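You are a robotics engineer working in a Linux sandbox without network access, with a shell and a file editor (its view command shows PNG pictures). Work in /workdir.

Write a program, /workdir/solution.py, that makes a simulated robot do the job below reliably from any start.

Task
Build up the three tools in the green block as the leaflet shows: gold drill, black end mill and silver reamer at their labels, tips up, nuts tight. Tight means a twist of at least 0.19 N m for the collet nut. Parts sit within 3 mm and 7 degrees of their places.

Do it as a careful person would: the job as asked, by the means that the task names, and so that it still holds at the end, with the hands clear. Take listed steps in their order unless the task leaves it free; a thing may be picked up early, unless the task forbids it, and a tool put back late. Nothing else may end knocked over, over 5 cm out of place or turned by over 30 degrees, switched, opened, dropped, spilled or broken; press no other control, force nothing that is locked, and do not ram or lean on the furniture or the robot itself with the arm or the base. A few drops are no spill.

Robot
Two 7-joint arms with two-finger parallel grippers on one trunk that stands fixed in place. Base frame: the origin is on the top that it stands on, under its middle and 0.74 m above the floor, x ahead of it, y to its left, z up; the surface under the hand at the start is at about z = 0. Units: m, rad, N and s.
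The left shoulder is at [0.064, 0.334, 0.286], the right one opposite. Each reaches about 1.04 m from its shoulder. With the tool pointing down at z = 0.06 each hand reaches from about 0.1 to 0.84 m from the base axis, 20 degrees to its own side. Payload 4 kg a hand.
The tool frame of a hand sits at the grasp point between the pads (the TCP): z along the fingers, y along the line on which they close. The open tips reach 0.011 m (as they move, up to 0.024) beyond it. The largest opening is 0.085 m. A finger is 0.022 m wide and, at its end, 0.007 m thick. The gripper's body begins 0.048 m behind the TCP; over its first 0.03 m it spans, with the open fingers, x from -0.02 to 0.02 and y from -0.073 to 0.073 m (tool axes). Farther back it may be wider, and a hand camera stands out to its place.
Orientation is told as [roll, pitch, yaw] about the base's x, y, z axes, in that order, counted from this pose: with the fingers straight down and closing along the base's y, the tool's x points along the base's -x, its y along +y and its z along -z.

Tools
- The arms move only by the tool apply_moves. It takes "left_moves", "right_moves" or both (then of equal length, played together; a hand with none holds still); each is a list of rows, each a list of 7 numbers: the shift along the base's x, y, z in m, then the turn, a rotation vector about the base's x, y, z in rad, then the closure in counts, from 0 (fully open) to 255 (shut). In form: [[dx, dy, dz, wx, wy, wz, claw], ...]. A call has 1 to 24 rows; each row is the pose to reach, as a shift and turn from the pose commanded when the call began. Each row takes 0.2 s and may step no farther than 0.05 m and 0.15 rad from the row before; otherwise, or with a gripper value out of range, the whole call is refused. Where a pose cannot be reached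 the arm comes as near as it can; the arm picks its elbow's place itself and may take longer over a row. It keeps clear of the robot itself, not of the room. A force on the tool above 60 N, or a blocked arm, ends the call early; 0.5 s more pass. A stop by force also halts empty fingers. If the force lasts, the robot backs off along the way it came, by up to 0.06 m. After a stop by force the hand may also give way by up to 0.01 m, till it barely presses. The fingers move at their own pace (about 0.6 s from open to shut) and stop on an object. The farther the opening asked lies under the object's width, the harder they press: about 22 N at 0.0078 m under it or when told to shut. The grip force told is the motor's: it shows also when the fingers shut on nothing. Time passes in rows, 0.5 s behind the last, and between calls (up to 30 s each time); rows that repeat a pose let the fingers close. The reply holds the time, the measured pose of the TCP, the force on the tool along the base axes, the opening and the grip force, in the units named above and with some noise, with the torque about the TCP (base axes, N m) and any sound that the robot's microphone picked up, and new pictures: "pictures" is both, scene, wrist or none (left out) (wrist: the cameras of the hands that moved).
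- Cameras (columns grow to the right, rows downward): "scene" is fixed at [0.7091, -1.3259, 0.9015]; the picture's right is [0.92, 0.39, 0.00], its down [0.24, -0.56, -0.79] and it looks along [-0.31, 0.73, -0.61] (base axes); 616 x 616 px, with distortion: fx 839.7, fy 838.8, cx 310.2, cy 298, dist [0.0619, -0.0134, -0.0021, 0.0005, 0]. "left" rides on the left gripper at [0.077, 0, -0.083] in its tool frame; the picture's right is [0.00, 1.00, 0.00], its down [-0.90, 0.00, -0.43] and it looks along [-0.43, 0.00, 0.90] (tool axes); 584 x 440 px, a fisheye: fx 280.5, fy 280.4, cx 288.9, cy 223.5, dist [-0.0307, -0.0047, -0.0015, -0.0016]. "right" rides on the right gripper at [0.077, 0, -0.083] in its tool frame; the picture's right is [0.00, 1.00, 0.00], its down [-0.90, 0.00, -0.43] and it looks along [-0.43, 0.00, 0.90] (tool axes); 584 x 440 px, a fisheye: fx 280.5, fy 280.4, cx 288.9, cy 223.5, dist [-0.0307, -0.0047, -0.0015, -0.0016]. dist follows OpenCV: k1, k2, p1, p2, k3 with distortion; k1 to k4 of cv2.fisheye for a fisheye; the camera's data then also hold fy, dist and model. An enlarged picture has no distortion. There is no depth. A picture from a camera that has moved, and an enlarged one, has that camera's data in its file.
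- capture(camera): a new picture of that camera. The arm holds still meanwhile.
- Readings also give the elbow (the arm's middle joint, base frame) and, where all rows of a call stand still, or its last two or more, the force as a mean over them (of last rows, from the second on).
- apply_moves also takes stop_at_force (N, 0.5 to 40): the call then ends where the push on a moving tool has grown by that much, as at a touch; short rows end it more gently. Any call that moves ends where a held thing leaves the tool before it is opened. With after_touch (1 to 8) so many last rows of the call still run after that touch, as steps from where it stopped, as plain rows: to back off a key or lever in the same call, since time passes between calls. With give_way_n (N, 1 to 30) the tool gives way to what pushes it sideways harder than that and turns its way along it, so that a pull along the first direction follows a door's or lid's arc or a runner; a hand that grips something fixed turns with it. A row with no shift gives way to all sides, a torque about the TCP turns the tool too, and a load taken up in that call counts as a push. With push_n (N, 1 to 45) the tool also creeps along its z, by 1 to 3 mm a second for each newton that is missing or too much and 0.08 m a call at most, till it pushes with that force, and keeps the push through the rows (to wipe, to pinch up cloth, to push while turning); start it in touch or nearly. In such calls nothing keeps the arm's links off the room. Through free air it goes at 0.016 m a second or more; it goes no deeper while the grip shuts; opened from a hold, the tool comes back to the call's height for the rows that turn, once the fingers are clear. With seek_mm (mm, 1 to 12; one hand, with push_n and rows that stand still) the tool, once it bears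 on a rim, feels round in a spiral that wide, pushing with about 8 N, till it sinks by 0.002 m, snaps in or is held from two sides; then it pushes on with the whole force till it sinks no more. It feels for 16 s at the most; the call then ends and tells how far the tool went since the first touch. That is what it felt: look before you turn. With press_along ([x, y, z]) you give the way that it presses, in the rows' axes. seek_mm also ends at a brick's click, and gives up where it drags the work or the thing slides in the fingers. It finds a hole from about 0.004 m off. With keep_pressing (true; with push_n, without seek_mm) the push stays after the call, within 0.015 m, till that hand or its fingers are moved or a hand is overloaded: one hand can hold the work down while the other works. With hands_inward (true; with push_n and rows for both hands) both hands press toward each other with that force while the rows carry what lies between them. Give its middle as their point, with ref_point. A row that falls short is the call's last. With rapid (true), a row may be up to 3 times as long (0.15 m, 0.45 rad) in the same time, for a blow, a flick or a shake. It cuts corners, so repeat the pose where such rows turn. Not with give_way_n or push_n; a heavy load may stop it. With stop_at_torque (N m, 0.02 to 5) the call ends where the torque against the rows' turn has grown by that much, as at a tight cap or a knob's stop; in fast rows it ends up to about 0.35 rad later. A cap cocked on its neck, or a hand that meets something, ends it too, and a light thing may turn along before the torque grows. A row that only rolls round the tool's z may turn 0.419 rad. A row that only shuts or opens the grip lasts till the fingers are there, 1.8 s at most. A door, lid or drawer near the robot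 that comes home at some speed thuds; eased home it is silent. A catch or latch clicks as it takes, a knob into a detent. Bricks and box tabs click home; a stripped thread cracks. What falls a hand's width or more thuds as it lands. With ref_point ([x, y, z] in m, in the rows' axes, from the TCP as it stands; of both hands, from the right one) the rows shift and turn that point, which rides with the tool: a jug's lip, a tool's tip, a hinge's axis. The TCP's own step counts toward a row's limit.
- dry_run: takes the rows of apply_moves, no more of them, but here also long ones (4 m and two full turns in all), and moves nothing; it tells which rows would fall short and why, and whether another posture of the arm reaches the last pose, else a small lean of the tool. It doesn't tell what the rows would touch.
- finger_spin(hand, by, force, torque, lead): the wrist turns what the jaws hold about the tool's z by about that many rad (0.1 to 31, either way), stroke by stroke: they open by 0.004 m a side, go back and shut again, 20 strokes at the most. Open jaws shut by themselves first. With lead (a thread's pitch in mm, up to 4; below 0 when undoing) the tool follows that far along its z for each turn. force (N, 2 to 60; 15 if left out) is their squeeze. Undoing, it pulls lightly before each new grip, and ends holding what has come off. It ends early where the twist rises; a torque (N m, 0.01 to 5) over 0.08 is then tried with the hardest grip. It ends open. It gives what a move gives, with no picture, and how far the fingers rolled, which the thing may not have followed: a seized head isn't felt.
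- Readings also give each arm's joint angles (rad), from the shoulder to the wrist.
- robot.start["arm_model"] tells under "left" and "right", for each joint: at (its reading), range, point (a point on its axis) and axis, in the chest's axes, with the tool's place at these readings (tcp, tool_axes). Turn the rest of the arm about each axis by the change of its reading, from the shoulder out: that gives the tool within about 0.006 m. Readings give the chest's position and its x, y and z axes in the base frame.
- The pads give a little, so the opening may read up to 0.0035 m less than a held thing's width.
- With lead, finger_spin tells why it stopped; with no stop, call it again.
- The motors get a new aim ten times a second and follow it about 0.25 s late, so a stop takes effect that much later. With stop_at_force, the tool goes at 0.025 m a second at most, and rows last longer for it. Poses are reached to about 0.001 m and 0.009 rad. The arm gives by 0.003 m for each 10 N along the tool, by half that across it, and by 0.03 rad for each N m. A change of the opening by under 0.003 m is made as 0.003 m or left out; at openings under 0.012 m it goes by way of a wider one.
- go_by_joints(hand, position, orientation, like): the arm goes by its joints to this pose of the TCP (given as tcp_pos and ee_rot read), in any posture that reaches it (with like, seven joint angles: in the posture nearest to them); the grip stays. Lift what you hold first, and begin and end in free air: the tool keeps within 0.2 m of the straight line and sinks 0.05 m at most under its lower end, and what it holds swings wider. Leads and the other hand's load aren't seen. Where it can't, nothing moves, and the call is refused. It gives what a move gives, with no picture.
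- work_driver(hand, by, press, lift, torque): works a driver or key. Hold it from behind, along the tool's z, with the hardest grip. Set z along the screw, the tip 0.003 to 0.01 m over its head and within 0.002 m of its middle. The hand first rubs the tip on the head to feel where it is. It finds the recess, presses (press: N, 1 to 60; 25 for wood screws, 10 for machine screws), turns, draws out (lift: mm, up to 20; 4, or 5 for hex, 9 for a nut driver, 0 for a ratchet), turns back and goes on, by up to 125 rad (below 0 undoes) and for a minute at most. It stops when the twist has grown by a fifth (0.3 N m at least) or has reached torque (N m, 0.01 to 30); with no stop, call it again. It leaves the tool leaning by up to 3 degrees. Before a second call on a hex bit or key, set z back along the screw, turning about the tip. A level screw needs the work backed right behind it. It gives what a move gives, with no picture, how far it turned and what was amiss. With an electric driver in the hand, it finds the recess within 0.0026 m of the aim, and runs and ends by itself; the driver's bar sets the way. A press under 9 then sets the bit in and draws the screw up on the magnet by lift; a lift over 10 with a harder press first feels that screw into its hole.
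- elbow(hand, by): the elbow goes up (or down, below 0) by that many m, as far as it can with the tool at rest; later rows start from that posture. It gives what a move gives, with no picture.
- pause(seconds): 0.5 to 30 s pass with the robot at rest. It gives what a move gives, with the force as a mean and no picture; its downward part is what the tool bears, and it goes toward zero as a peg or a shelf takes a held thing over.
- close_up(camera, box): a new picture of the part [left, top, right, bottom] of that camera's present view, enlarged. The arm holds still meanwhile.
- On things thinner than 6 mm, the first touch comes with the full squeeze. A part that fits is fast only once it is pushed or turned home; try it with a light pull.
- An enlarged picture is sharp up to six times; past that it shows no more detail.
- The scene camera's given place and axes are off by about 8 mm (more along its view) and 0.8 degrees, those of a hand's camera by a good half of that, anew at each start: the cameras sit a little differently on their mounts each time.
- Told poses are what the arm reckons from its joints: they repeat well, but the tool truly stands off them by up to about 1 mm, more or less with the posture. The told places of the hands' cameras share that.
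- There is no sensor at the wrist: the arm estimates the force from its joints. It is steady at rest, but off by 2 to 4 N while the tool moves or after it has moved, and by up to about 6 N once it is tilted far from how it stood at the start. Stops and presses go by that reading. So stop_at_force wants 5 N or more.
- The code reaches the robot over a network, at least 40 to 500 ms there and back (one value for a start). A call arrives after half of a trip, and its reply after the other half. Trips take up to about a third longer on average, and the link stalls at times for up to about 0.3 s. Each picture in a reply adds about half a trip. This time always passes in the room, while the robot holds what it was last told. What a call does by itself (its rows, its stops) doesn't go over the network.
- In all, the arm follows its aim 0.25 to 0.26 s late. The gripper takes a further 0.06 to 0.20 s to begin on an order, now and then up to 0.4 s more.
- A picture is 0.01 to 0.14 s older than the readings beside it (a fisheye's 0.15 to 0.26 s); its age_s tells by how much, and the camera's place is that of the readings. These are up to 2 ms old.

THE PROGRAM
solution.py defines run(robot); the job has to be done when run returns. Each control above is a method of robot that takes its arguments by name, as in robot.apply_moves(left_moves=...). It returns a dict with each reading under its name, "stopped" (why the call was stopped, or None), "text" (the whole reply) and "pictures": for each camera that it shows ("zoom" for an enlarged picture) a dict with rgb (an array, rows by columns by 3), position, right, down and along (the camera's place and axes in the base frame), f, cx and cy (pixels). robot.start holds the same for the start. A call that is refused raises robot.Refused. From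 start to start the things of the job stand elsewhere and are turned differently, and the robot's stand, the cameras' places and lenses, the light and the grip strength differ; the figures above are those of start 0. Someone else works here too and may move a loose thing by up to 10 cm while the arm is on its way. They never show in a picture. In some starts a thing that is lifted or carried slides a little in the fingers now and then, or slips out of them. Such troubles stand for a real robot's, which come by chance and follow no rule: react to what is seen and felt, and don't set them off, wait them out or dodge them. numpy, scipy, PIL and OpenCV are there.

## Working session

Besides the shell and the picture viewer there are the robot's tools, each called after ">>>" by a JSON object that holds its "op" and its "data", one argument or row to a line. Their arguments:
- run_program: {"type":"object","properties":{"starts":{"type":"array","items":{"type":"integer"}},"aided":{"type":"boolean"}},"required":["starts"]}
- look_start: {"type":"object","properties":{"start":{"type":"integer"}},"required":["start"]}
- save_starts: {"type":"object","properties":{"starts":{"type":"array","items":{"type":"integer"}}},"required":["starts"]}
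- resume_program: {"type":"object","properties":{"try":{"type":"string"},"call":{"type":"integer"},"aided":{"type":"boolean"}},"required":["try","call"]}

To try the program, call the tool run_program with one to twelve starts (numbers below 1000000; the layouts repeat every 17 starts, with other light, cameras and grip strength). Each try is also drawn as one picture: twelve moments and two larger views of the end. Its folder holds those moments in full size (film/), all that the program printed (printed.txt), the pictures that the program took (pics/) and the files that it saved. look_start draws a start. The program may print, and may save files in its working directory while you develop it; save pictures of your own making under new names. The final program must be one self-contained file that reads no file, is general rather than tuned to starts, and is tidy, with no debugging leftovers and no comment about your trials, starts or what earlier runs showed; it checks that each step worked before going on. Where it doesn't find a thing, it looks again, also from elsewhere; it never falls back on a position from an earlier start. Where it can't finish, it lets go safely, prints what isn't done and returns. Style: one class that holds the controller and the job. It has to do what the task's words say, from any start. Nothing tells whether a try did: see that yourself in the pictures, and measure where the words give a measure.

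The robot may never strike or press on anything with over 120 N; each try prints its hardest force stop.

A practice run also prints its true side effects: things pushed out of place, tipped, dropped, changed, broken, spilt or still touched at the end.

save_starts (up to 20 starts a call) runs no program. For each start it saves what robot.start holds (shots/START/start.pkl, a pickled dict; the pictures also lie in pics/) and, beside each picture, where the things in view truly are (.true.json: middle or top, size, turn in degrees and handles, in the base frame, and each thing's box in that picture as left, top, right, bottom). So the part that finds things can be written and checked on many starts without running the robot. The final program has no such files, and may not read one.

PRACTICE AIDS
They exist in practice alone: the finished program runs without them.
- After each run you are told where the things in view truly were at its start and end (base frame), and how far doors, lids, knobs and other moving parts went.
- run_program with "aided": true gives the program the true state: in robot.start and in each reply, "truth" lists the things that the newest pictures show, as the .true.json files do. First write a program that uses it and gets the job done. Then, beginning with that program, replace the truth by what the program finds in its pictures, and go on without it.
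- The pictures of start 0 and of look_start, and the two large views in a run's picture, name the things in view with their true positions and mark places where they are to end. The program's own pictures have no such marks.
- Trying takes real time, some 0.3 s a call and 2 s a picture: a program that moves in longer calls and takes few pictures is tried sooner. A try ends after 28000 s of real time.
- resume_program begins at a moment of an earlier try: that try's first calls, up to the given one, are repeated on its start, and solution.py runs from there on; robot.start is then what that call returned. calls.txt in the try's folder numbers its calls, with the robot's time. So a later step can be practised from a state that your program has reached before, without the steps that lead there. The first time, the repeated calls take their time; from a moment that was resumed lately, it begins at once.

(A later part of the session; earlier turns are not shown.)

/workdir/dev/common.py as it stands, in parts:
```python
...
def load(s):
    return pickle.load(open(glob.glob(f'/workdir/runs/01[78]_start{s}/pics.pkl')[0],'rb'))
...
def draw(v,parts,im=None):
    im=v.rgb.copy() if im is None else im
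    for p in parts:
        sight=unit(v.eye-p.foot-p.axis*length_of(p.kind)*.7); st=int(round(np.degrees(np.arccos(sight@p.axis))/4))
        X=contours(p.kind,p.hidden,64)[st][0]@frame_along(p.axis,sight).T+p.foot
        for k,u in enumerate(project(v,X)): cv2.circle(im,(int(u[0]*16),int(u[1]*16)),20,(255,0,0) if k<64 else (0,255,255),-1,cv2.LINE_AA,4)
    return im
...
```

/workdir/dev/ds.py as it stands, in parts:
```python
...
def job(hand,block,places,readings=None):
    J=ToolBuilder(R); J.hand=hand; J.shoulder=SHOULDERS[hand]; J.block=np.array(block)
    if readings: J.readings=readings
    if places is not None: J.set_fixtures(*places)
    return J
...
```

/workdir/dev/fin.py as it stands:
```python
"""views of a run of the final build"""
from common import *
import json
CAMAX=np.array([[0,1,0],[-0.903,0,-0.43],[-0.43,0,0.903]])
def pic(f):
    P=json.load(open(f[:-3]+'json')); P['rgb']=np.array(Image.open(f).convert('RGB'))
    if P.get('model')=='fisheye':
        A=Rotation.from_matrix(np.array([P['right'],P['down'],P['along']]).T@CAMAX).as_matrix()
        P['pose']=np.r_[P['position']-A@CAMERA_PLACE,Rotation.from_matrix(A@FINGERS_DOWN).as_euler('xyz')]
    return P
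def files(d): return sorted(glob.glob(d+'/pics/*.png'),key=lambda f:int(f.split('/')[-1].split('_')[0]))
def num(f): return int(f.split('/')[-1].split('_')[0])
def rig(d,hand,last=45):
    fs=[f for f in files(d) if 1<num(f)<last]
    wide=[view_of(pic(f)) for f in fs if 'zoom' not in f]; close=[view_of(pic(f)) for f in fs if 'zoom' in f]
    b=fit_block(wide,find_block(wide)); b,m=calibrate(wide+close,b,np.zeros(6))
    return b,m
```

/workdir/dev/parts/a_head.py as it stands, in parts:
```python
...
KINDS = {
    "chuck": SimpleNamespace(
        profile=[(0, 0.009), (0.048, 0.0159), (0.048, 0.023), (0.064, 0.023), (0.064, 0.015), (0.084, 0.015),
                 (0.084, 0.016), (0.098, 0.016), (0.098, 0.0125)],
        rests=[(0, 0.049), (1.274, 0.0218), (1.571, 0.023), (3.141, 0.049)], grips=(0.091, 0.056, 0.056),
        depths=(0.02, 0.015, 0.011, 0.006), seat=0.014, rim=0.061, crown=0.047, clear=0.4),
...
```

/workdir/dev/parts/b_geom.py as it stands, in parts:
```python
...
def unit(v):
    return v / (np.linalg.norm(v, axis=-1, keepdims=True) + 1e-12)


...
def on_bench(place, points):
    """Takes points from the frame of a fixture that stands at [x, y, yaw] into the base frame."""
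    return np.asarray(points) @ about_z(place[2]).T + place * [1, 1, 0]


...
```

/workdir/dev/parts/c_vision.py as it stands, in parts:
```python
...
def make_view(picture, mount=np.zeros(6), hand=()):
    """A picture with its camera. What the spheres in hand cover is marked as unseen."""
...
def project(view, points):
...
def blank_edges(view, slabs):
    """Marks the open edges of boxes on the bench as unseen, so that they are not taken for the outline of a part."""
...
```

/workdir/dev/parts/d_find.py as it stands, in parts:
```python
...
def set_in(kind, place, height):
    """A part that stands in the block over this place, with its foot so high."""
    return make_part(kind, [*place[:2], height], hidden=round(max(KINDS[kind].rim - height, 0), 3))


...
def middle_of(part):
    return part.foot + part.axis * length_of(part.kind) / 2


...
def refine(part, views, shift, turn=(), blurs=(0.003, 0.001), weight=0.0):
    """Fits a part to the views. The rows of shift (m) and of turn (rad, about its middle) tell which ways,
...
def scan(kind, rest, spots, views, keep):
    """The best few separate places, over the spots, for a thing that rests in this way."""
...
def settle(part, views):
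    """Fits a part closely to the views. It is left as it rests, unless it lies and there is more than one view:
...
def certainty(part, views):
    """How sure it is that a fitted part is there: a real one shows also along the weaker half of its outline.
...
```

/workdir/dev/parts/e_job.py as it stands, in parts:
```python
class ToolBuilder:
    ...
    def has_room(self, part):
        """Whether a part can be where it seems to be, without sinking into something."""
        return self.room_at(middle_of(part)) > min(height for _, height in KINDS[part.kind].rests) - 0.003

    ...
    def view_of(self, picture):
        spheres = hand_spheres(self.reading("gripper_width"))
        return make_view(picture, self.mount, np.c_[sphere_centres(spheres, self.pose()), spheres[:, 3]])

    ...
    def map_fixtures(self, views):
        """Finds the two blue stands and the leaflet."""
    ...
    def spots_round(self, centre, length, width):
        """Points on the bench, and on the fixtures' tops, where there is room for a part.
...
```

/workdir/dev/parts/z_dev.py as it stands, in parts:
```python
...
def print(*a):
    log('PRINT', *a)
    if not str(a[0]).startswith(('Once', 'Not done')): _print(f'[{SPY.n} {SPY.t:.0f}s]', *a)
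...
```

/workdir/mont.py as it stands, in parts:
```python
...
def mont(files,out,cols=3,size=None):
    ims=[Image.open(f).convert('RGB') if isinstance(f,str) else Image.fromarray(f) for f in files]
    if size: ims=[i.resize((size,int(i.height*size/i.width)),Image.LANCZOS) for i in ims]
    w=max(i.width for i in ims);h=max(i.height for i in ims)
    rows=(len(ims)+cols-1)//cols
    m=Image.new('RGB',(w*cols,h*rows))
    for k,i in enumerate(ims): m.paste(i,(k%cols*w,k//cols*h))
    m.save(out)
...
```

View /workdir/runs/033_start110/film.png

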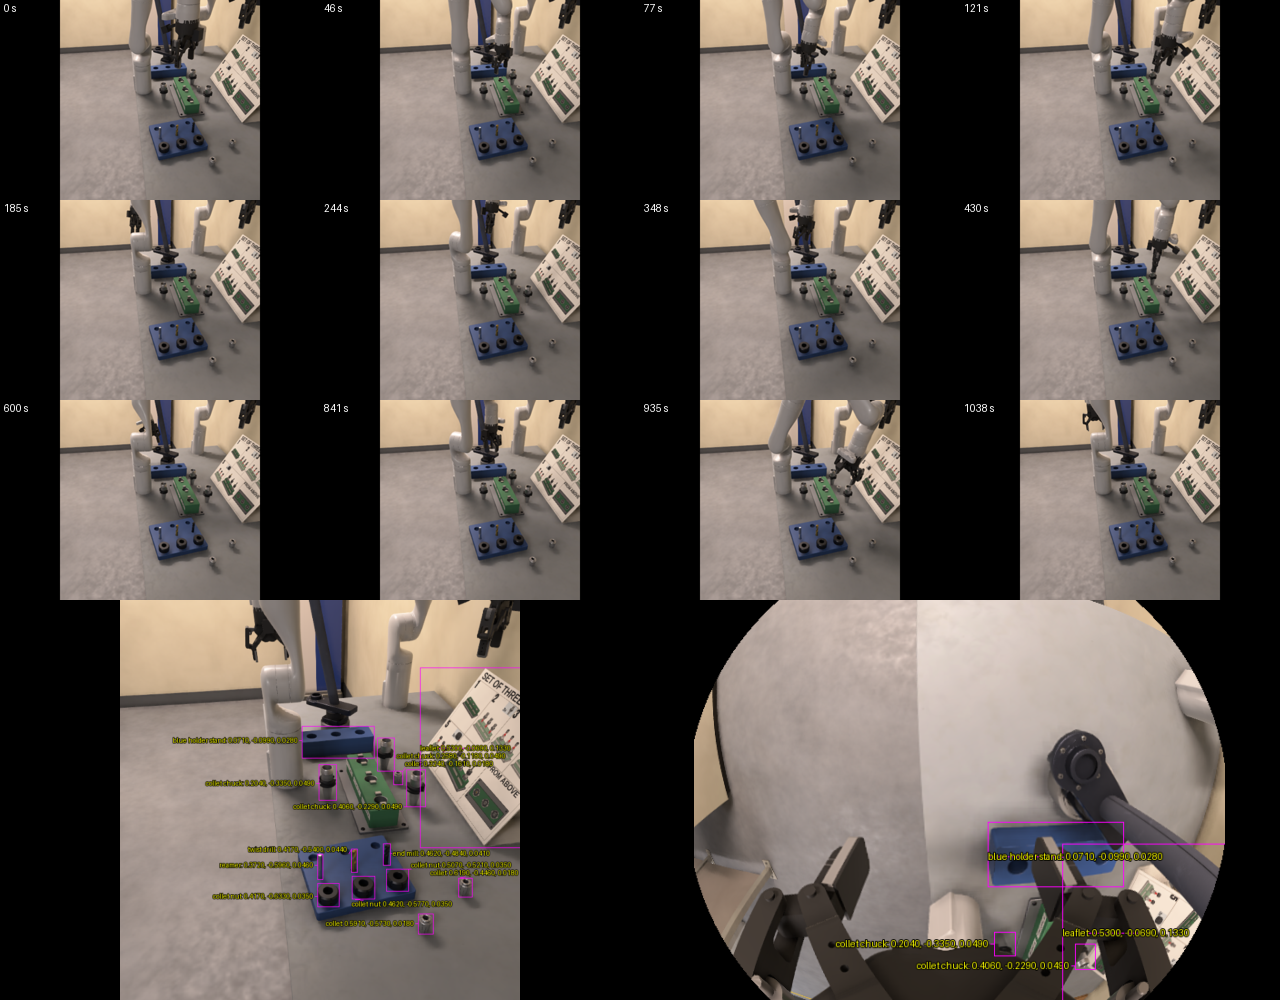

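```bash
cd /workdir; cat mont.py; ls runs/033_start110/pics/*.png | sed 's/.*\///' | tr '\n' ' '; cat dev/cands.py | head -60; cat dev/ds.py | head -60
```

```text
import sys
from PIL import Image
def mont(files,out,cols=3,size=None):
    ims=[Image.open(f).convert('RGB') if isinstance(f,str) else Image.fromarray(f) for f in files]
    if size: ims=[i.resize((size,int(i.height*size/i.width)),Image.LANCZOS) for i in ims]
    w=max(i.width for i in ims);h=max(i.height for i in ims)
    rows=(len(ims)+cols-1)//cols
    m=Image.new('RGB',(w*cols,h*rows))
    for k,i in enumerate(ims): m.paste(i,(k%cols*w,k//cols*h))
    m.save(out)
if __name__=='__main__':
    mont(sys.argv[4:],sys.argv[1],int(sys.argv[2]),int(sys.argv[3]) or None)
000_left.png 000_right.png 000_scene.png 001_right.png 004_right.png 006_right.png 009_right.png 011_right.png 012_zoom.png 014_zoom.png 016_right.png 017_zoom.png 018_zoom.png 019_zoom.png 022_right.png 023_zoom.png 024_zoom.png 026_right.png 029_right.png 032_zoom.png 036_zoom.png 038_zoom.png 044_zoom.png 046_zoom.png 049_zoom.png 051_zoom.png 055_zoom.png 058_zoom.png 061_zoom.png 063_zoom.png 066_zoom.png 068_zoom.png 070_zoom.png 073_zoom.png 075_zoom.png 090_zoom.png 101_zoom.png 103_zoom.png 124_zoom.png 130_zoom.png 143_zoom.png 147_zoom.png 152_zoom.png 157_zoom.png 168_zoom.png 180_right.png 183_right.png 185_right.png 187_right.png 189_right.png 191_right.png 194_right.png 196_right.png 208_zoom.png 223_zoom.png 226_zoom.png 233_zoom.png 240_zoom.png 244_zoom.png 246_zoom.png 249_zoom.png 253_zoom.png 255_zoom.png 259_zoom.png 261_zoom.png 281_zoom.png 283_zoom.png 286_zoom.png 290_zoom.png 292_zoom.png 297_zoom.png 307_zoom.png 309_zoom.png 313_right.png 315_right.png 317_right.png 319_right.png 322_right.png 324_right.png 326_right.png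 328_right.png 336_zoom.png 338_zoom.png 343_zoom.png 347_zoom.png 349_zoom.png 352_zoom.png 354_zoom.png 356_zoom.png 358_zoom.png 365_zoom.png 373_zoom.png 375_zoom.png 383_zoom.png 388_zoom.png 391_zoom.png 393_zoom.png 395_zoom.png 397_zoom.png 402_zoom.png 412_zoom.png 414_zoom.png 420_zoom.png 425_zoom.png 429_zoom.png 431_zoom.png 436_right.png 438_right.png 441_right.png 443_right.png 445_right.png 447_right.png 450_right.png 452_right.png 467_zoom.png 476_zoom.png 480_zoom.png 482_zoom.png 487_zoom.png 489_zoom.png 491_zoom.png 505_zoom.png 507_zoom.png 510_zoom.png 514_zoom.png 516_zoom.png 521_zoom.png 526_zoom.png 528_zoom.png 531_zoom.png 533_zoom.png 550_zoom.png 554_zoom.png 556_zoom.png from ds import *
import multiprocessing as mp
cv2.setNumThreads(1)
def same(a,b): return a==b or a in LABELS and b in LABELS
def label(p,truth):
    mid=middle_of(p); tilt=np.degrees(np.arccos(np.clip(p.axis[2],-1,1)))
    for k,c,t in truth:
        if same(k,p.kind) and np.linalg.norm((c-mid)[:2])<0.006 and abs(c[2]-mid[2])<.008 and (abs(t-tilt)<25 or t>60 and 60<tilt<120): return 'true'
    for k,c,t in truth:
        if np.linalg.norm((c-mid)[:2])<0.035+0.03*(k=='chuck' and t>30 or k in LABELS and t>30): return 'near' if same(k,p.kind) else 'other'
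    return 'false'
def setup(e):
    J=job(e.hand,e.block,e.places,e.readings); J.strewn=True
    for k,c,t in e.truth:
        if c[2]>0.055 and t<10 and k=='chuck': J.loose.append(make_part(k,c-length_of(k)/2*UP))
    return J
def one(e):
    J=setup(e); V=[blank_edges(v,J.slabs) for v in views_of(e)]; out=[]
    spots=J.spots_round(e.point,2*e.reach,2*e.reach)
    for k in sorted({1,len(V)}):
        for kind in ('chuck','collet','nut','mill'):
            fits=[p for rest in KINDS[kind].rests for p in scan(kind,rest,spots,V[:k],3)]
            fits=[settle(p,V[:k]) for p in sorted(fits,key=certainty)[-3:]]
            out+=[(k,dict(vars(p)),label(p,e.truth)) for p in fits if J.has_room(p)]
    return out
if __name__=='__main__':
    E=pickle.load(open('ds.pkl','rb'))
    E=[e for i,e in enumerate(E) if not(e.found and len(e.files)==1) or i%4==0]
    print(len(E),flush=True)
    with mp.Pool(2) as P:
        for e,c in zip(E,P.imap(one,E)): e.cands=c
    pickle.dump(E,open('cands.pkl','wb'))
"""dataset of close looks"""
from fin import *
import re
class R: start=pickle.load(open(sorted(glob.glob('/workdir/runs/031_start37/state_*.pkl'))[0],'rb'))['readings']; Refused=KeyError
def job(hand,block,places,readings=None):
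    J=ToolBuilder(R); J.hand=hand; J.shoulder=SHOULDERS[hand]; J.block=np.array(block)
    if readings: J.readings=readings
    if places is not None: J.set_fixtures(*places)
    return J
def arr(s): return np.array(s.replace(',',' ').split(),float)
def views_of(e):
    return [loadv(f) if f.endswith('pkl') else view_of(pic(f),e.mount) for f in e.files]
if __name__=='__main__':
    E=[]
    for d in sorted(glob.glob('../runs/02[678]_*')+glob.glob('../runs/031_*')):
        st=sorted(glob.glob(d+'/state_*.pkl'))
        if not st: continue
        S=pickle.load(open(st[0],'rb')); last=0; vs={int(f[-8:-4]):f for f in glob.glob(d+'/v_*.pkl')}; places=None
        for l in open(d+'/log.txt'):
            m=re.match(r'\[(\d+) ',l)
            if not m: continue
            n=int(m.group(1))
            if '] fixtures' in l:
                A=[arr(x) for x in re.findall(r'\[([-\d., e]+)\]',l[l.index('fixtures'):])]; block,places=A[0],A[2:]; last=n
            elif '] labels' in l: last=n
            elif '] inspect' in l and places:
                fs=[vs[k] for k in range(last+1,n+1) if k in vs][-3:]; last=n
                if not fs: continue
                point=arr(re.search(r"'\] \[([^\]]*)\]",l).group(1)); wide="'chuck', 'collet'" in l.split('->')[0]
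                T=[(NAME[t['name']],np.array(t['centre']),t['tilt']) for f in fs for t in pickle.load(open(f,'rb'))['truth'] if t['name'] in NAME]
                E.append(SimpleNamespace(files=fs,hand=S['hand'],readings=S['readings'],block=block,places=places,point=point,reach=0.036 if wide else 0.012,truth=T,tag=d[8:]+f':{n}',found='NOTHING' not in l))
    T102=[('chuck',[0.297,-0.269,0.063],0),('collet',[0.285,-0.393,0.011],83),('drill',[0.469,-0.522,0.044],0),('chuck',[0.23,-0.202,0.063],0),('collet',[0.297,-0.269,0.106],0),('mill',[0.508,-0.462,0.041],0),('chuck',[0.364,-0.336,0.063],0),('collet',[0.23,-0.201,0.106],0),('reamer',[0.429,-0.582,0.046],0),('nut',[0.477,-0.614,0.035],0),('nut',[0.517,-0.554,0.035],0),('nut',[0.557,-0.494,0.035],0)]
    T105=[('chuck',[0.235,0.366,0.049],0),('collet',[0.197,0.427,0.018],0),('drill',[0.094,0.119,0.044],0),('chuck',[0.449,0.241,0.049],0),('collet',[0.406,0.184,0.018],0),('mill',[0.147,0.071,0.041],0),('chuck',[0.247,0.516,0.049],0),('collet',[0.181,0.33,0.018],0),('reamer',[0.042,0.168,0.046],0),('nut',[0.002,0.126,0.035],0),('nut',[0.055,0.077,0.035],0),('nut',[0.108,0.028,0.035],0)]
    for d,hand,first,T,like in [('../runs/032_start102','right',316,T102,'031_start39'),('../runs/032_start105','left',42,T105,'031_start37')]:
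        b,m=rig(d,hand,41); rd=pickle.load(open(sorted(glob.glob(f'../runs/{like}/state_*.pkl'))[0],'rb'))['readings']
        J=job(hand,b,None,rd); got=[]; sf=J.set_fixtures; J.set_fixtures=lambda *a:(got.append(a),sf(*a))
        J.map_fixtures([view_of(pic(f),m) for f in files(d) if 1<num(f)<31 and 'zoom' not in f])
        cur=None
        for f in files(d):
            if num(f)<first or 'zoom' not in f: cur=None; continue
            P=json.load(open(f[:-3]+'json')); P['rgb']=np.zeros((2,2,3),np.uint8); v=make_view(P,m); w,h=Image.open(f).size
            ray=np.r_[(np.array([w,h])/2-v.centre)/v.focal,1]@v.axes; aim=v.eye+ray*(v.eye[2]-0.022)/-ray[2]
            if cur and len(cur.files)<3 and np.linalg.norm(aim-cur.last)<0.035: cur.files.append(f); cur.last=aim
            else: cur=SimpleNamespace(files=[f],hand=hand,readings=rd,block=b,places=got[0],point=aim,last=aim,reach=0.036,mount=m,truth=[(k,np.array(c),t) for k,c,t in T],tag=d[8:]+f':{num(f)}',found=None); E.append(cur)
    pickle.dump(E,open('ds.pkl','wb')); print(len(E),Counter((len(e.files),e.found) for e in E))
```

```bash
cd /workdir; P=runs/033_start110/pics; python3 mont.py /tmp/m.png 7 200 $(for n in 044 046 049 051 055 058 061 063 066 068 070 073 075 090 101 103 124 130 143 147 152 157 168 208 223 226 233 240; do echo $P/${n}_zoom.png; done)
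```

```text
(no output)
```

View /tmp/m.png

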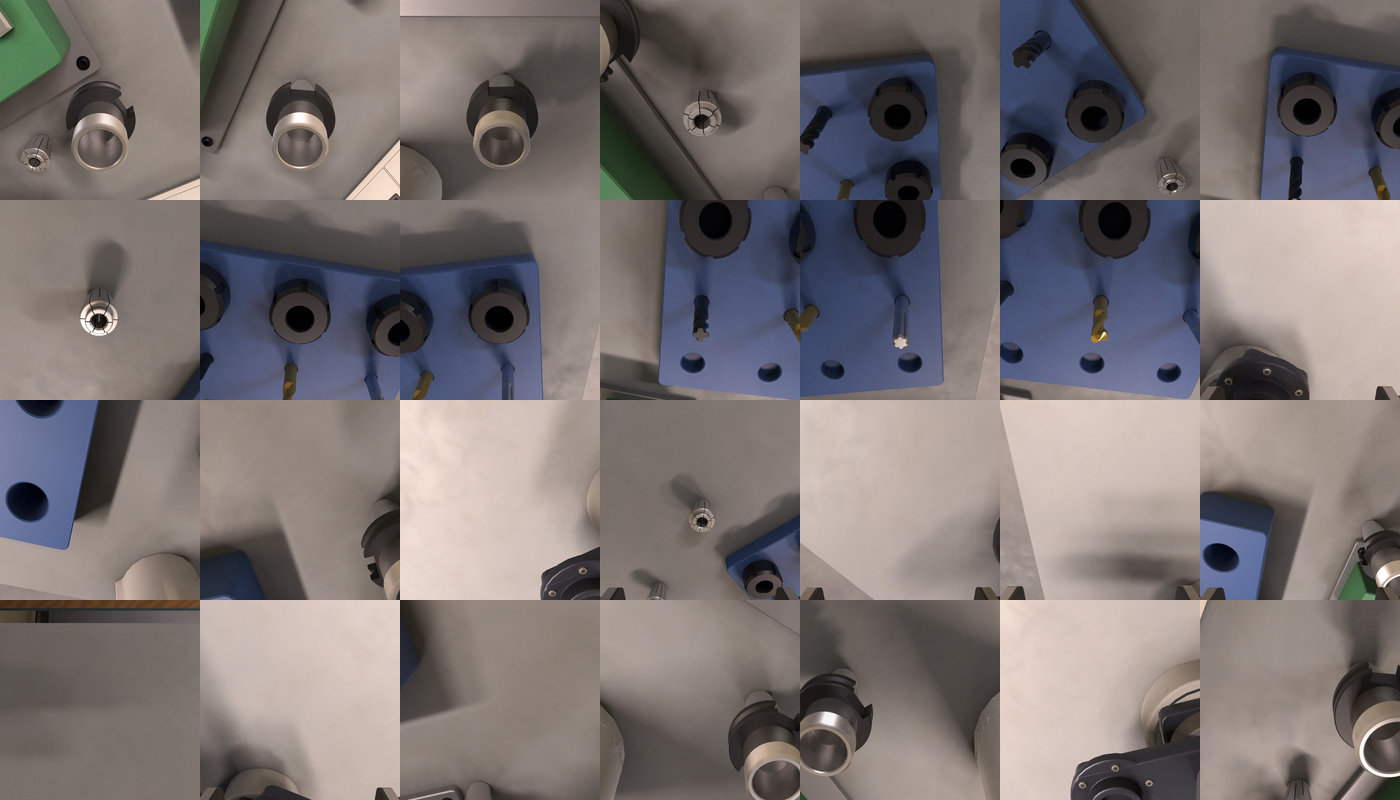

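```bash
cd /workdir/dev; cat > t9.py <<'E'
from ds import *
d='../runs/033_start110'; hand='right'
b,m=rig(d,hand,41); rd=pickle.load(open(sorted(glob.glob(f'../runs/031_start39/state_*.pkl'))[0],'rb'))['readings']
print(b,m)
J=job(hand,b,None,rd); got=[]; sf=J.set_fixtures; J.set_fixtures=lambda *a:(got.append(a),sf(*a))
J.map_fixtures([view_of(pic(f),m) for f in files(d) if 1<num(f)<31 and 'zoom' not in f]); print(got, np.degrees(got[0][0][2]))
F={num(f):f for f in files(d)}
point=np.array([0.507,-0.521,0.035]); views=[]; spots=J.spots_round(point,.024,.024); print(spots[:,2])
ims=[]
for n in (55,58,61):
    views.append(blank_edges(view_of(pic(F[n]),m),J.slabs))
    fits=[p for rest in KINDS['nut'].rests for p in scan('nut',rest,spots,views,3)]
    fits=[settle(p,views) for p in sorted(fits,key=partial(certainty,views=views))[-4:]]
    for p in fits: print(n,middle_of(p),p.axis,p.score,certainty(p,views),J.has_room(p))
    p=max(fits,key=partial(certainty,views=views))
    ims.append(draw(views[-1],[p],(views[-1].rgb*(0.5+0.5*views[-1].seen[...,None])*1.8).clip(0,255).astype(np.uint8)))
mont(ims,'/tmp/m.png',3,500)
E
python3 t9.py
```

```text
[ 0.2962 -0.2696  5.4962] [ 0.0031  0.0045 -0.0049 -0.0018 -0.0044 -0.0044]
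[(array([ 0.4187, -0.5406,  5.5996]), array([ 0.0708, -0.0987,  5.4964]), array([ 0.4602, -0.1362,  5.488 ]))] 320.8342301235916
[0.024 0.024 0.024 0.024 0.024 0.024 0.024 0.024 0.024 0.024 0.024 0.024 0.024 0.024 0.024 0.024 0.024 0.024 0.024 0.024 0.024 0.024 0.024 0.024 0.024 0.024 0.024 0.024
 0.024 0.024 0.024 0.024 0.024 0.024 0.024 0.024 0.024 0.024 0.024 0.024 0.024 0.024 0.024 0.024 0.024 0.024 0.024 0.024 0.024 0.024 0.024 0.024 0.024 0.024 0.024 0.024
 0.024 0.024 0.024 0.024 0.024 0.024 0.024 0.024]
55 [ 0.5067 -0.5211  0.035 ] [ 0.0005 -0.0002 -1.    ] 0.3475745916366577 0.24965794384479523 True
55 [ 0.5064 -0.5109  0.045 ] [-0.3853  0.9228 -0.0002] 0.257331520318985 0.1741132251918316 True
55 [ 0.5067 -0.5211  0.035 ] [ 0.0006 -0.     -1.    ] 0.34749817848205566 0.24965178966522217 True
55 [ 0.506  -0.5217  0.035 ] [0. 0. 1.] 0.5747191309928894 0.5267531275749207 True
58 [ 0.5066 -0.5209  0.035 ] [ 0.0006  0.     -1.    ] 0.3325760066509247 0.23302676528692245 True
58 [ 0.5066 -0.5209  0.035 ] [ 0.0006 -0.0002 -1.    ] 0.33310869336128235 0.2339160367846489 True
58 [ 0.5066 -0.5209  0.035 ] [ 0.0006 -0.0002 -1.    ] 0.3333686888217926 0.2337699607014656 True
58 [ 0.506  -0.5217  0.035 ] [0. 0. 1.] 0.4938899576663971 0.4410219192504883 True
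61 [ 0.5066 -0.5209  0.035 ] [ 0.0005 -0.0003 -1.    ] 0.32153525948524475 0.23540889471769333 True
61 [ 0.5066 -0.5209  0.035 ] [ 0.0006 -0.0002 -1.    ] 0.3215775191783905 0.23563487082719803 True
61 [ 0.5066 -0.5209  0.035 ] [ 0.0006 -0.0002 -1.    ] 0.3216693699359894 0.23556393384933472 True
61 [ 0.506  -0.5217  0.035 ] [0. 0. 1.] 0.483882337808609 0.43736445903778076 True
```

View /tmp/m.png

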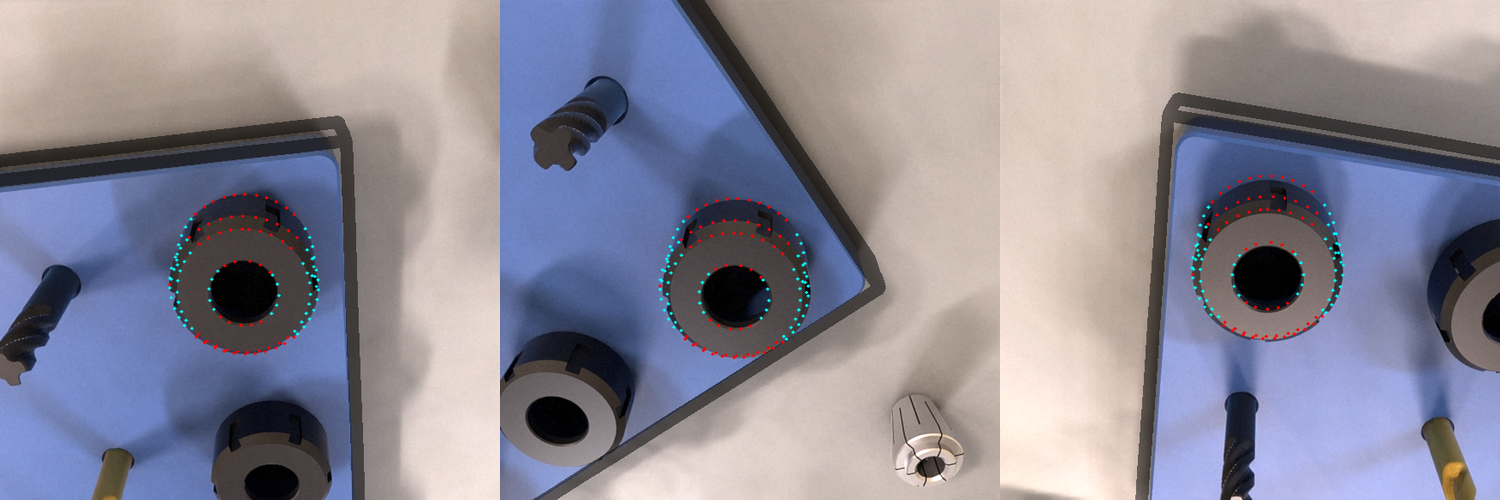

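```bash
cd /workdir/dev; cat >> t9.py <<'E'
print('collet')
for k in (1,2,3):
    V=views[:k]
    fits=[p for rest in KINDS['collet'].rests for p in scan('collet',rest,spots,V,3)]
    fits=[settle(p,V) for p in sorted(fits,key=partial(certainty,views=V))[-4:]]
    p=max(fits,key=partial(certainty,views=V)); print(k,middle_of(p),p.axis,p.score,certainty(p,V),J.has_room(p))
E
python3 t9.py | tail -4; cd ..; P=runs/033_start120/pics; ls $P/*.png | sed 's/.*\///' | sort -n | tr '\n' ' '; python3 mont.py /tmp/m.png 6 240 $(ls $P/*.png | sort -t/ -k4 -n | tail -36)
```

```text
collet
1 [ 0.5108 -0.5169  0.0415] [ 0.0006  0.0001 -1.    ] 0.3379102349281311 0.2289314717054367 True
2 [ 0.5007 -0.5274  0.0304] [-0.3296 -0.3721 -0.8677] 0.39581963419914246 0.2060133871436119 False
3 [ 0.5012 -0.5254  0.0346] [-0.3359 -0.3067 -0.8906] 0.3709371089935303 0.19284716814756392 True
000_left.png 000_right.png 000_scene.png 001_right.png 004_right.png 006_right.png 009_right.png 012_right.png 013_zoom.png 014_zoom.png 017_right.png 018_zoom.png 019_zoom.png 020_zoom.png 022_right.png 023_zoom.png 025_zoom.png 028_right.png 031_right.png 035_zoom.png 037_zoom.png 040_zoom.png 044_zoom.png 048_zoom.png 054_zoom.png 058_zoom.png 060_zoom.png 065_zoom.png 068_zoom.png 071_zoom.png 075_zoom.png 077_zoom.png 080_zoom.png 082_zoom.png 084_zoom.png 087_zoom.png 095_zoom.png 122_zoom.png 125_zoom.png 129_zoom.png 156_zoom.png 158_zoom.png 163_zoom.png 187_zoom.png 190_zoom.png 194_zoom.png 202_zoom.png 207_zoom.png 210_zoom.png 215_zoom.png 224_zoom.png 229_zoom.png 231_zoom.png 236_zoom.png 243_zoom.png 249_zoom.png 251_zoom.png 255_zoom.png 262_zoom.png 268_zoom.png 270_zoom.png 273_zoom.png 282_zoom.png 287_zoom.png 290_zoom.png 295_zoom.png 302_zoom.png 307_zoom.png 311_zoom.png 316_zoom.png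 329_zoom.png 332_zoom.png 405_zoom.png 407_zoom.png 455_zoom.png 457_zoom.png 500_zoom.png 502_zoom.png 507_zoom.png 521_zoom.png 523_zoom.png 594_zoom.png 596_zoom.png 639_zoom.png 641_zoom.png 685_zoom.png 687_zoom.png 734_zoom.png 736_zoom.png 787_zoom.png 790_zoom.png 884_zoom.png 886_zoom.png 933_zoom.png 935_zoom.png 986_zoom.png 988_zoom.png 1039_zoom.png 1041_zoom.png 1088_zoom.png 1090_zoom.png 1141_zoom.png 1143_zoom.png 1190_zoom.png 1192_zoom.png 1243_zoom.png 1245_zoom.png 
```

View /tmp/m.png

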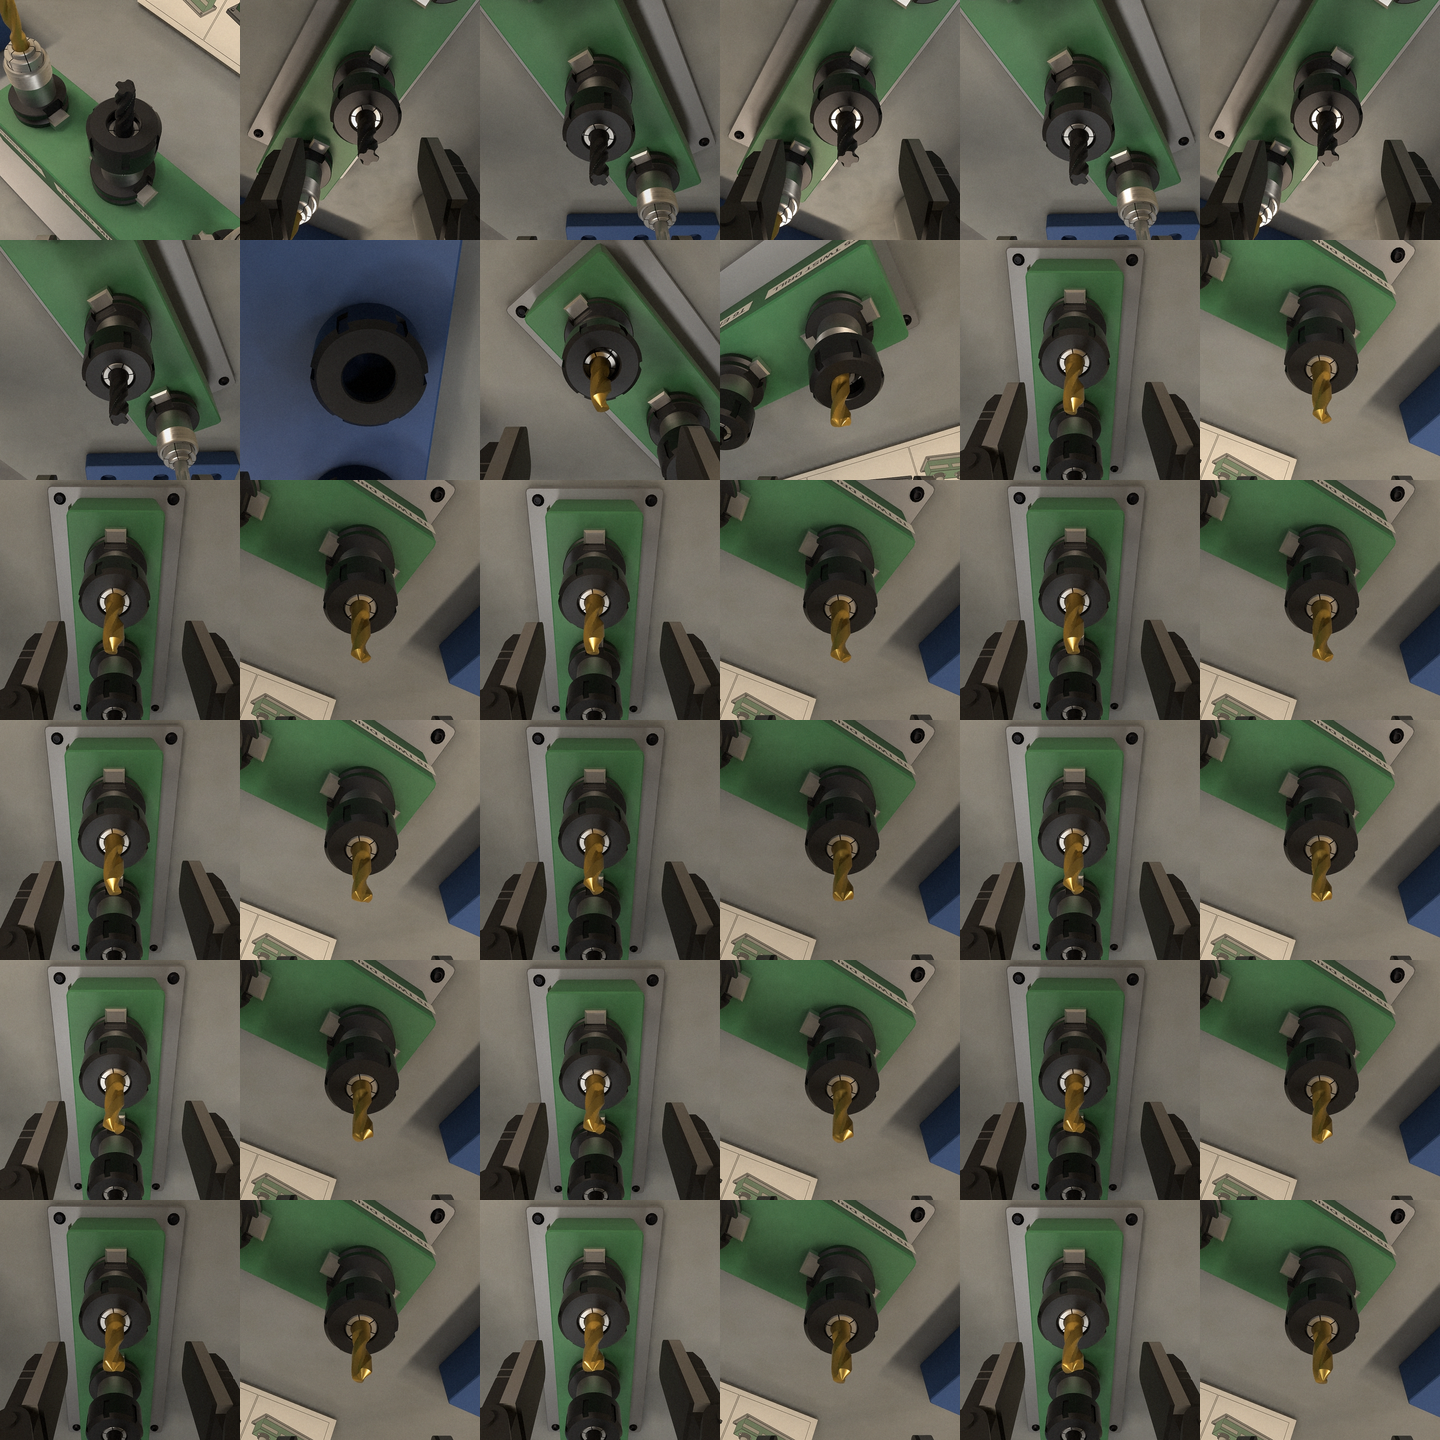

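```bash
cd /workdir/dev; cat > t10.py <<'E'
from ds import *
d='../runs/033_start120'; hand='right'
b,m=rig(d,hand,41); print(b,m)
F={num(f):f for f in files(d)}
ims=[]
def sight(name,base,heights,views):
    return [refine(set_in(name, base, height), views, 0.0007 * np.eye(3), 0.02 * np.eye(3)[:2], (0.002,), 0.01) for height in heights]
for pair,x in [((405,407),0),((455,457),0),((500,502),0),((594,596),-.095),((639,641),-.095),((1243,1245),-.095)]:
    V=[view_of(pic(F[n]),m) for n in pair]
    base=on_bench(b,[x,0,0])
    fits=sight('nut',base,0.102+np.arange(-0.003,0.011,0.003),V)
    print(pair,[(round(1e3*p.foot[2],1),round(float(p.score),2)) for p in fits], (max(fits,key=lambda p:p.score).foot-base)[:2]*1e3)
    p=max(fits,key=lambda p:p.score); q=set_in('nut',base,.102)
    if pair[0] in (405,639):
      for v in V:
        px=project(v,middle_of(p)).astype(int); h=int(.035*v.focal[0]/np.linalg.norm(v.eye-middle_of(p)))
        br=(255*(v.rgb/255.)**.5).astype(np.uint8)
        for r in (None,p,q): ims.append(np.ascontiguousarray(draw(v,[r] if r else [],br.copy())[max(px[1]-h,0):px[1]+h,max(px[0]-h,0):px[0]+h]))
mont(ims,'/tmp/m.png',3,420)
E
python3 t10.py
```

```text
[ 0.2957 -0.268   5.4974] [-0.0017 -0.0023  0.0035 -0.0094  0.0045  0.    ]
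(405, 407) [(np.float64(103.3), 0.54), (np.float64(103.5), 0.53), (np.float64(103.9), 0.54), (np.float64(104.0), 0.53), (np.float64(106.9), 0.37)] [ 0.2125 -0.8905]
(455, 457) [(np.float64(103.6), 0.56), (np.float64(103.5), 0.56), (np.float64(104.0), 0.56), (np.float64(104.0), 0.56), (np.float64(111.6), 0.2)] [ 0.0279 -0.4859]
(500, 502) [(np.float64(101.7), 0.48), (np.float64(103.0), 0.58), (np.float64(103.3), 0.58), (np.float64(103.3), 0.58), (np.float64(110.2), 0.21)] [-0.2593 -0.7404]
(594, 596) [(np.float64(103.9), 0.49), (np.float64(103.8), 0.49), (np.float64(104.3), 0.49), (np.float64(104.3), 0.49), (np.float64(107.9), 0.22)] [ 0.6603 -0.4103]
(639, 641) [(np.float64(102.8), 0.4), (np.float64(104.1), 0.48), (np.float64(104.3), 0.48), (np.float64(104.7), 0.45), (np.float64(110.8), 0.13)] [ 0.3703 -0.2901]
(1243, 1245) [(np.float64(103.4), 0.44), (np.float64(104.3), 0.48), (np.float64(104.5), 0.48), (np.float64(104.4), 0.48), (np.float64(108.7), 0.18)] [ 0.0964 -0.2545]
```

View /tmp/m.png

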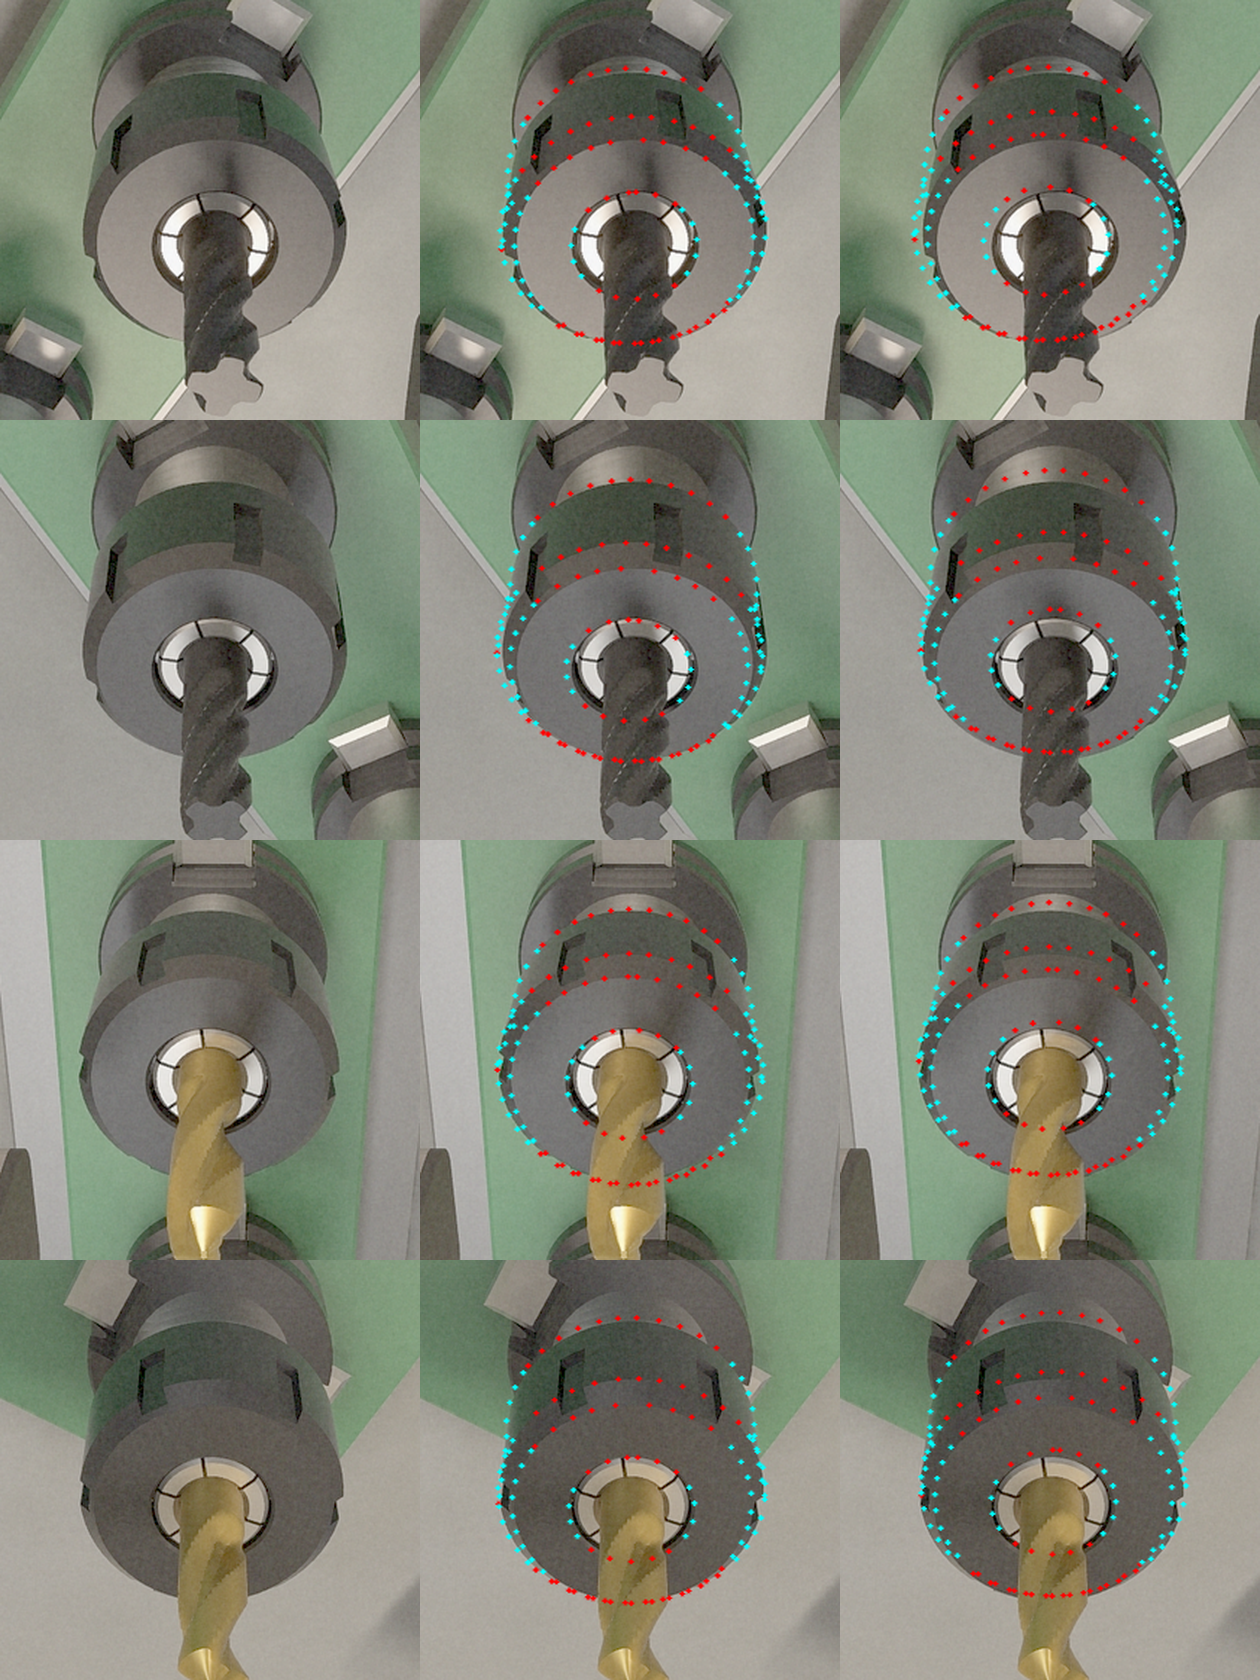

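```bash
cd /workdir/dev; cat > t11.py <<'E'
from ds import *
import multiprocessing as mp
cv2.setNumThreads(1)
def aim(f,m,z):
    P=json.load(open(f[:-3]+'json')); P['rgb']=np.zeros((2,2,3),np.uint8); v=make_view(P,m); w,h=Image.open(f).size
    ray=np.r_[(np.array([w,h])/2-v.centre)/v.focal,1]@v.axes; return v.eye+ray*(v.eye[2]-z)/-ray[2]
def one(d):
    fs=files(d)
    try: b,m=rig(d,None,41)
    except Exception as e: return d,None
    Z=[f for f in fs if 'zoom' in f and num(f)>150]; out=[]
    for f,g in zip(Z,Z[1:]):
        if num(g)-num(f)>6: continue
        for x in (0,-.095,.095):
            base=on_bench(b,[x,0,0])
            if all(np.linalg.norm((aim(k,m,.1212)-base)[:2])<.004 for k in (f,g)):
                V=[view_of(pic(k),m) for k in (f,g)]
                fits=[refine(set_in('nut', base, h), V, 0.0007 * np.eye(3), 0.02 * np.eye(3)[:2], (0.002,), 0.01) for h in .102+np.arange(-0.003,0.011,0.003)]
                p=max(fits,key=lambda p:p.score)
                if p.score>.36:
                    s=[unit(v.eye-middle_of(p)) for v in V]
                    out.append((num(f),num(g),x,p.foot.copy(),p.score,np.degrees(np.arccos(s[0]@s[1]))))
    return d,(b,m,out)
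if __name__=='__main__':
    R={}
    with mp.Pool(2) as P:
        for d,r in P.imap(one,sorted(glob.glob('../runs/03[23]_*'))):
            R[d]=r
            if r: print(d[8:],r[1][:3]*1e3,' | '.join(f'{x:+.1f}: '+' '.join(f'{1e3*o[3][2]:.1f}({o[5]:.0f})' for o in r[2] if o[2]==x)[:70] for x in (0,-.095,.095)),flush=True)
    pickle.dump(R,open('nuts.pkl','wb'))
E
time timeout 570 python3 t11.py
```

```text
032_start100 [ 0.2099 -1.0212 -3.687 ] +0.0:  | -0.1:  | +0.1: 
032_start101 [-0.705  -1.8931 -4.8607] +0.0:  | -0.1:  | +0.1: 
032_start102 [-3.5016 -0.115  -1.3848] +0.0:  | -0.1:  | +0.1: 
032_start103 [ 1.658  -1.6388 -0.1578] +0.0:  | -0.1:  | +0.1: 
032_start104 [-0.2629 -2.6731  1.2849] +0.0:  | -0.1:  | +0.1: 
032_start105 [  1.1025   1.7122 -17.0102] +0.0:  | -0.1:  | +0.1: 
032_start106 [-2.0418 -0.6717 -0.6953] +0.0:  | -0.1:  | +0.1: 
032_start107 [ 5.7523 -1.4747  5.0816] +0.0:  | -0.1:  | +0.1: 
032_start108 [4.6641 1.3714 4.8268] +0.0:  | -0.1:  | +0.1: 
032_start109 [ 0.0001 -1.9512 -9.5501] +0.0:  | -0.1:  | +0.1: 
033_start110 [ 3.1217  4.4647 -4.8786] +0.0:  | -0.1:  | +0.1: 
033_start111 [0.7432 1.0814 2.1983] +0.0:  | -0.1:  | +0.1: 
033_start112 [ 2.0711 -0.3119  4.2706] +0.0:  | -0.1:  | +0.1: 
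033_start113 [-2.0511  3.337   3.5604] +0.0:  | -0.1:  | +0.1: 
033_start114 [-2.2108  3.4435 -8.1229] +0.0:  | -0.1:  | +0.1: 
033_start115 [-0.9878 -0.3961  1.0511] +0.0:  | -0.1:  | +0.1: 
033_start116 [-0.6465 -2.0896  6.9385] +0.0:  | -0.1:  | +0.1: 
033_start117 [ 5.3569 -0.8264 -1.42  ] +0.0:  | -0.1:  | +0.1: 
033_start118 [ 0.4854  1.1118 -0.5159] +0.0:  | -0.1:  | +0.1: 
033_start119 [-1.2088  0.4195  3.4254] +0.0:  | -0.1:  | +0.1: 
033_start120 [-1.7137 -2.3214  3.465 ] +0.0:  | -0.1: 103.8(54) 104.1(54) 104.5(54) 105.0(54) 104.5(54) 104.8(54) 104.4(55)  | +0.1: 
033_start121 [-3.4956 -1.3029  9.7582] +0.0:  | -0.1:  | +0.1: 
real	0m59.970s
user	1m40.707s
sys	0m12.193s
```

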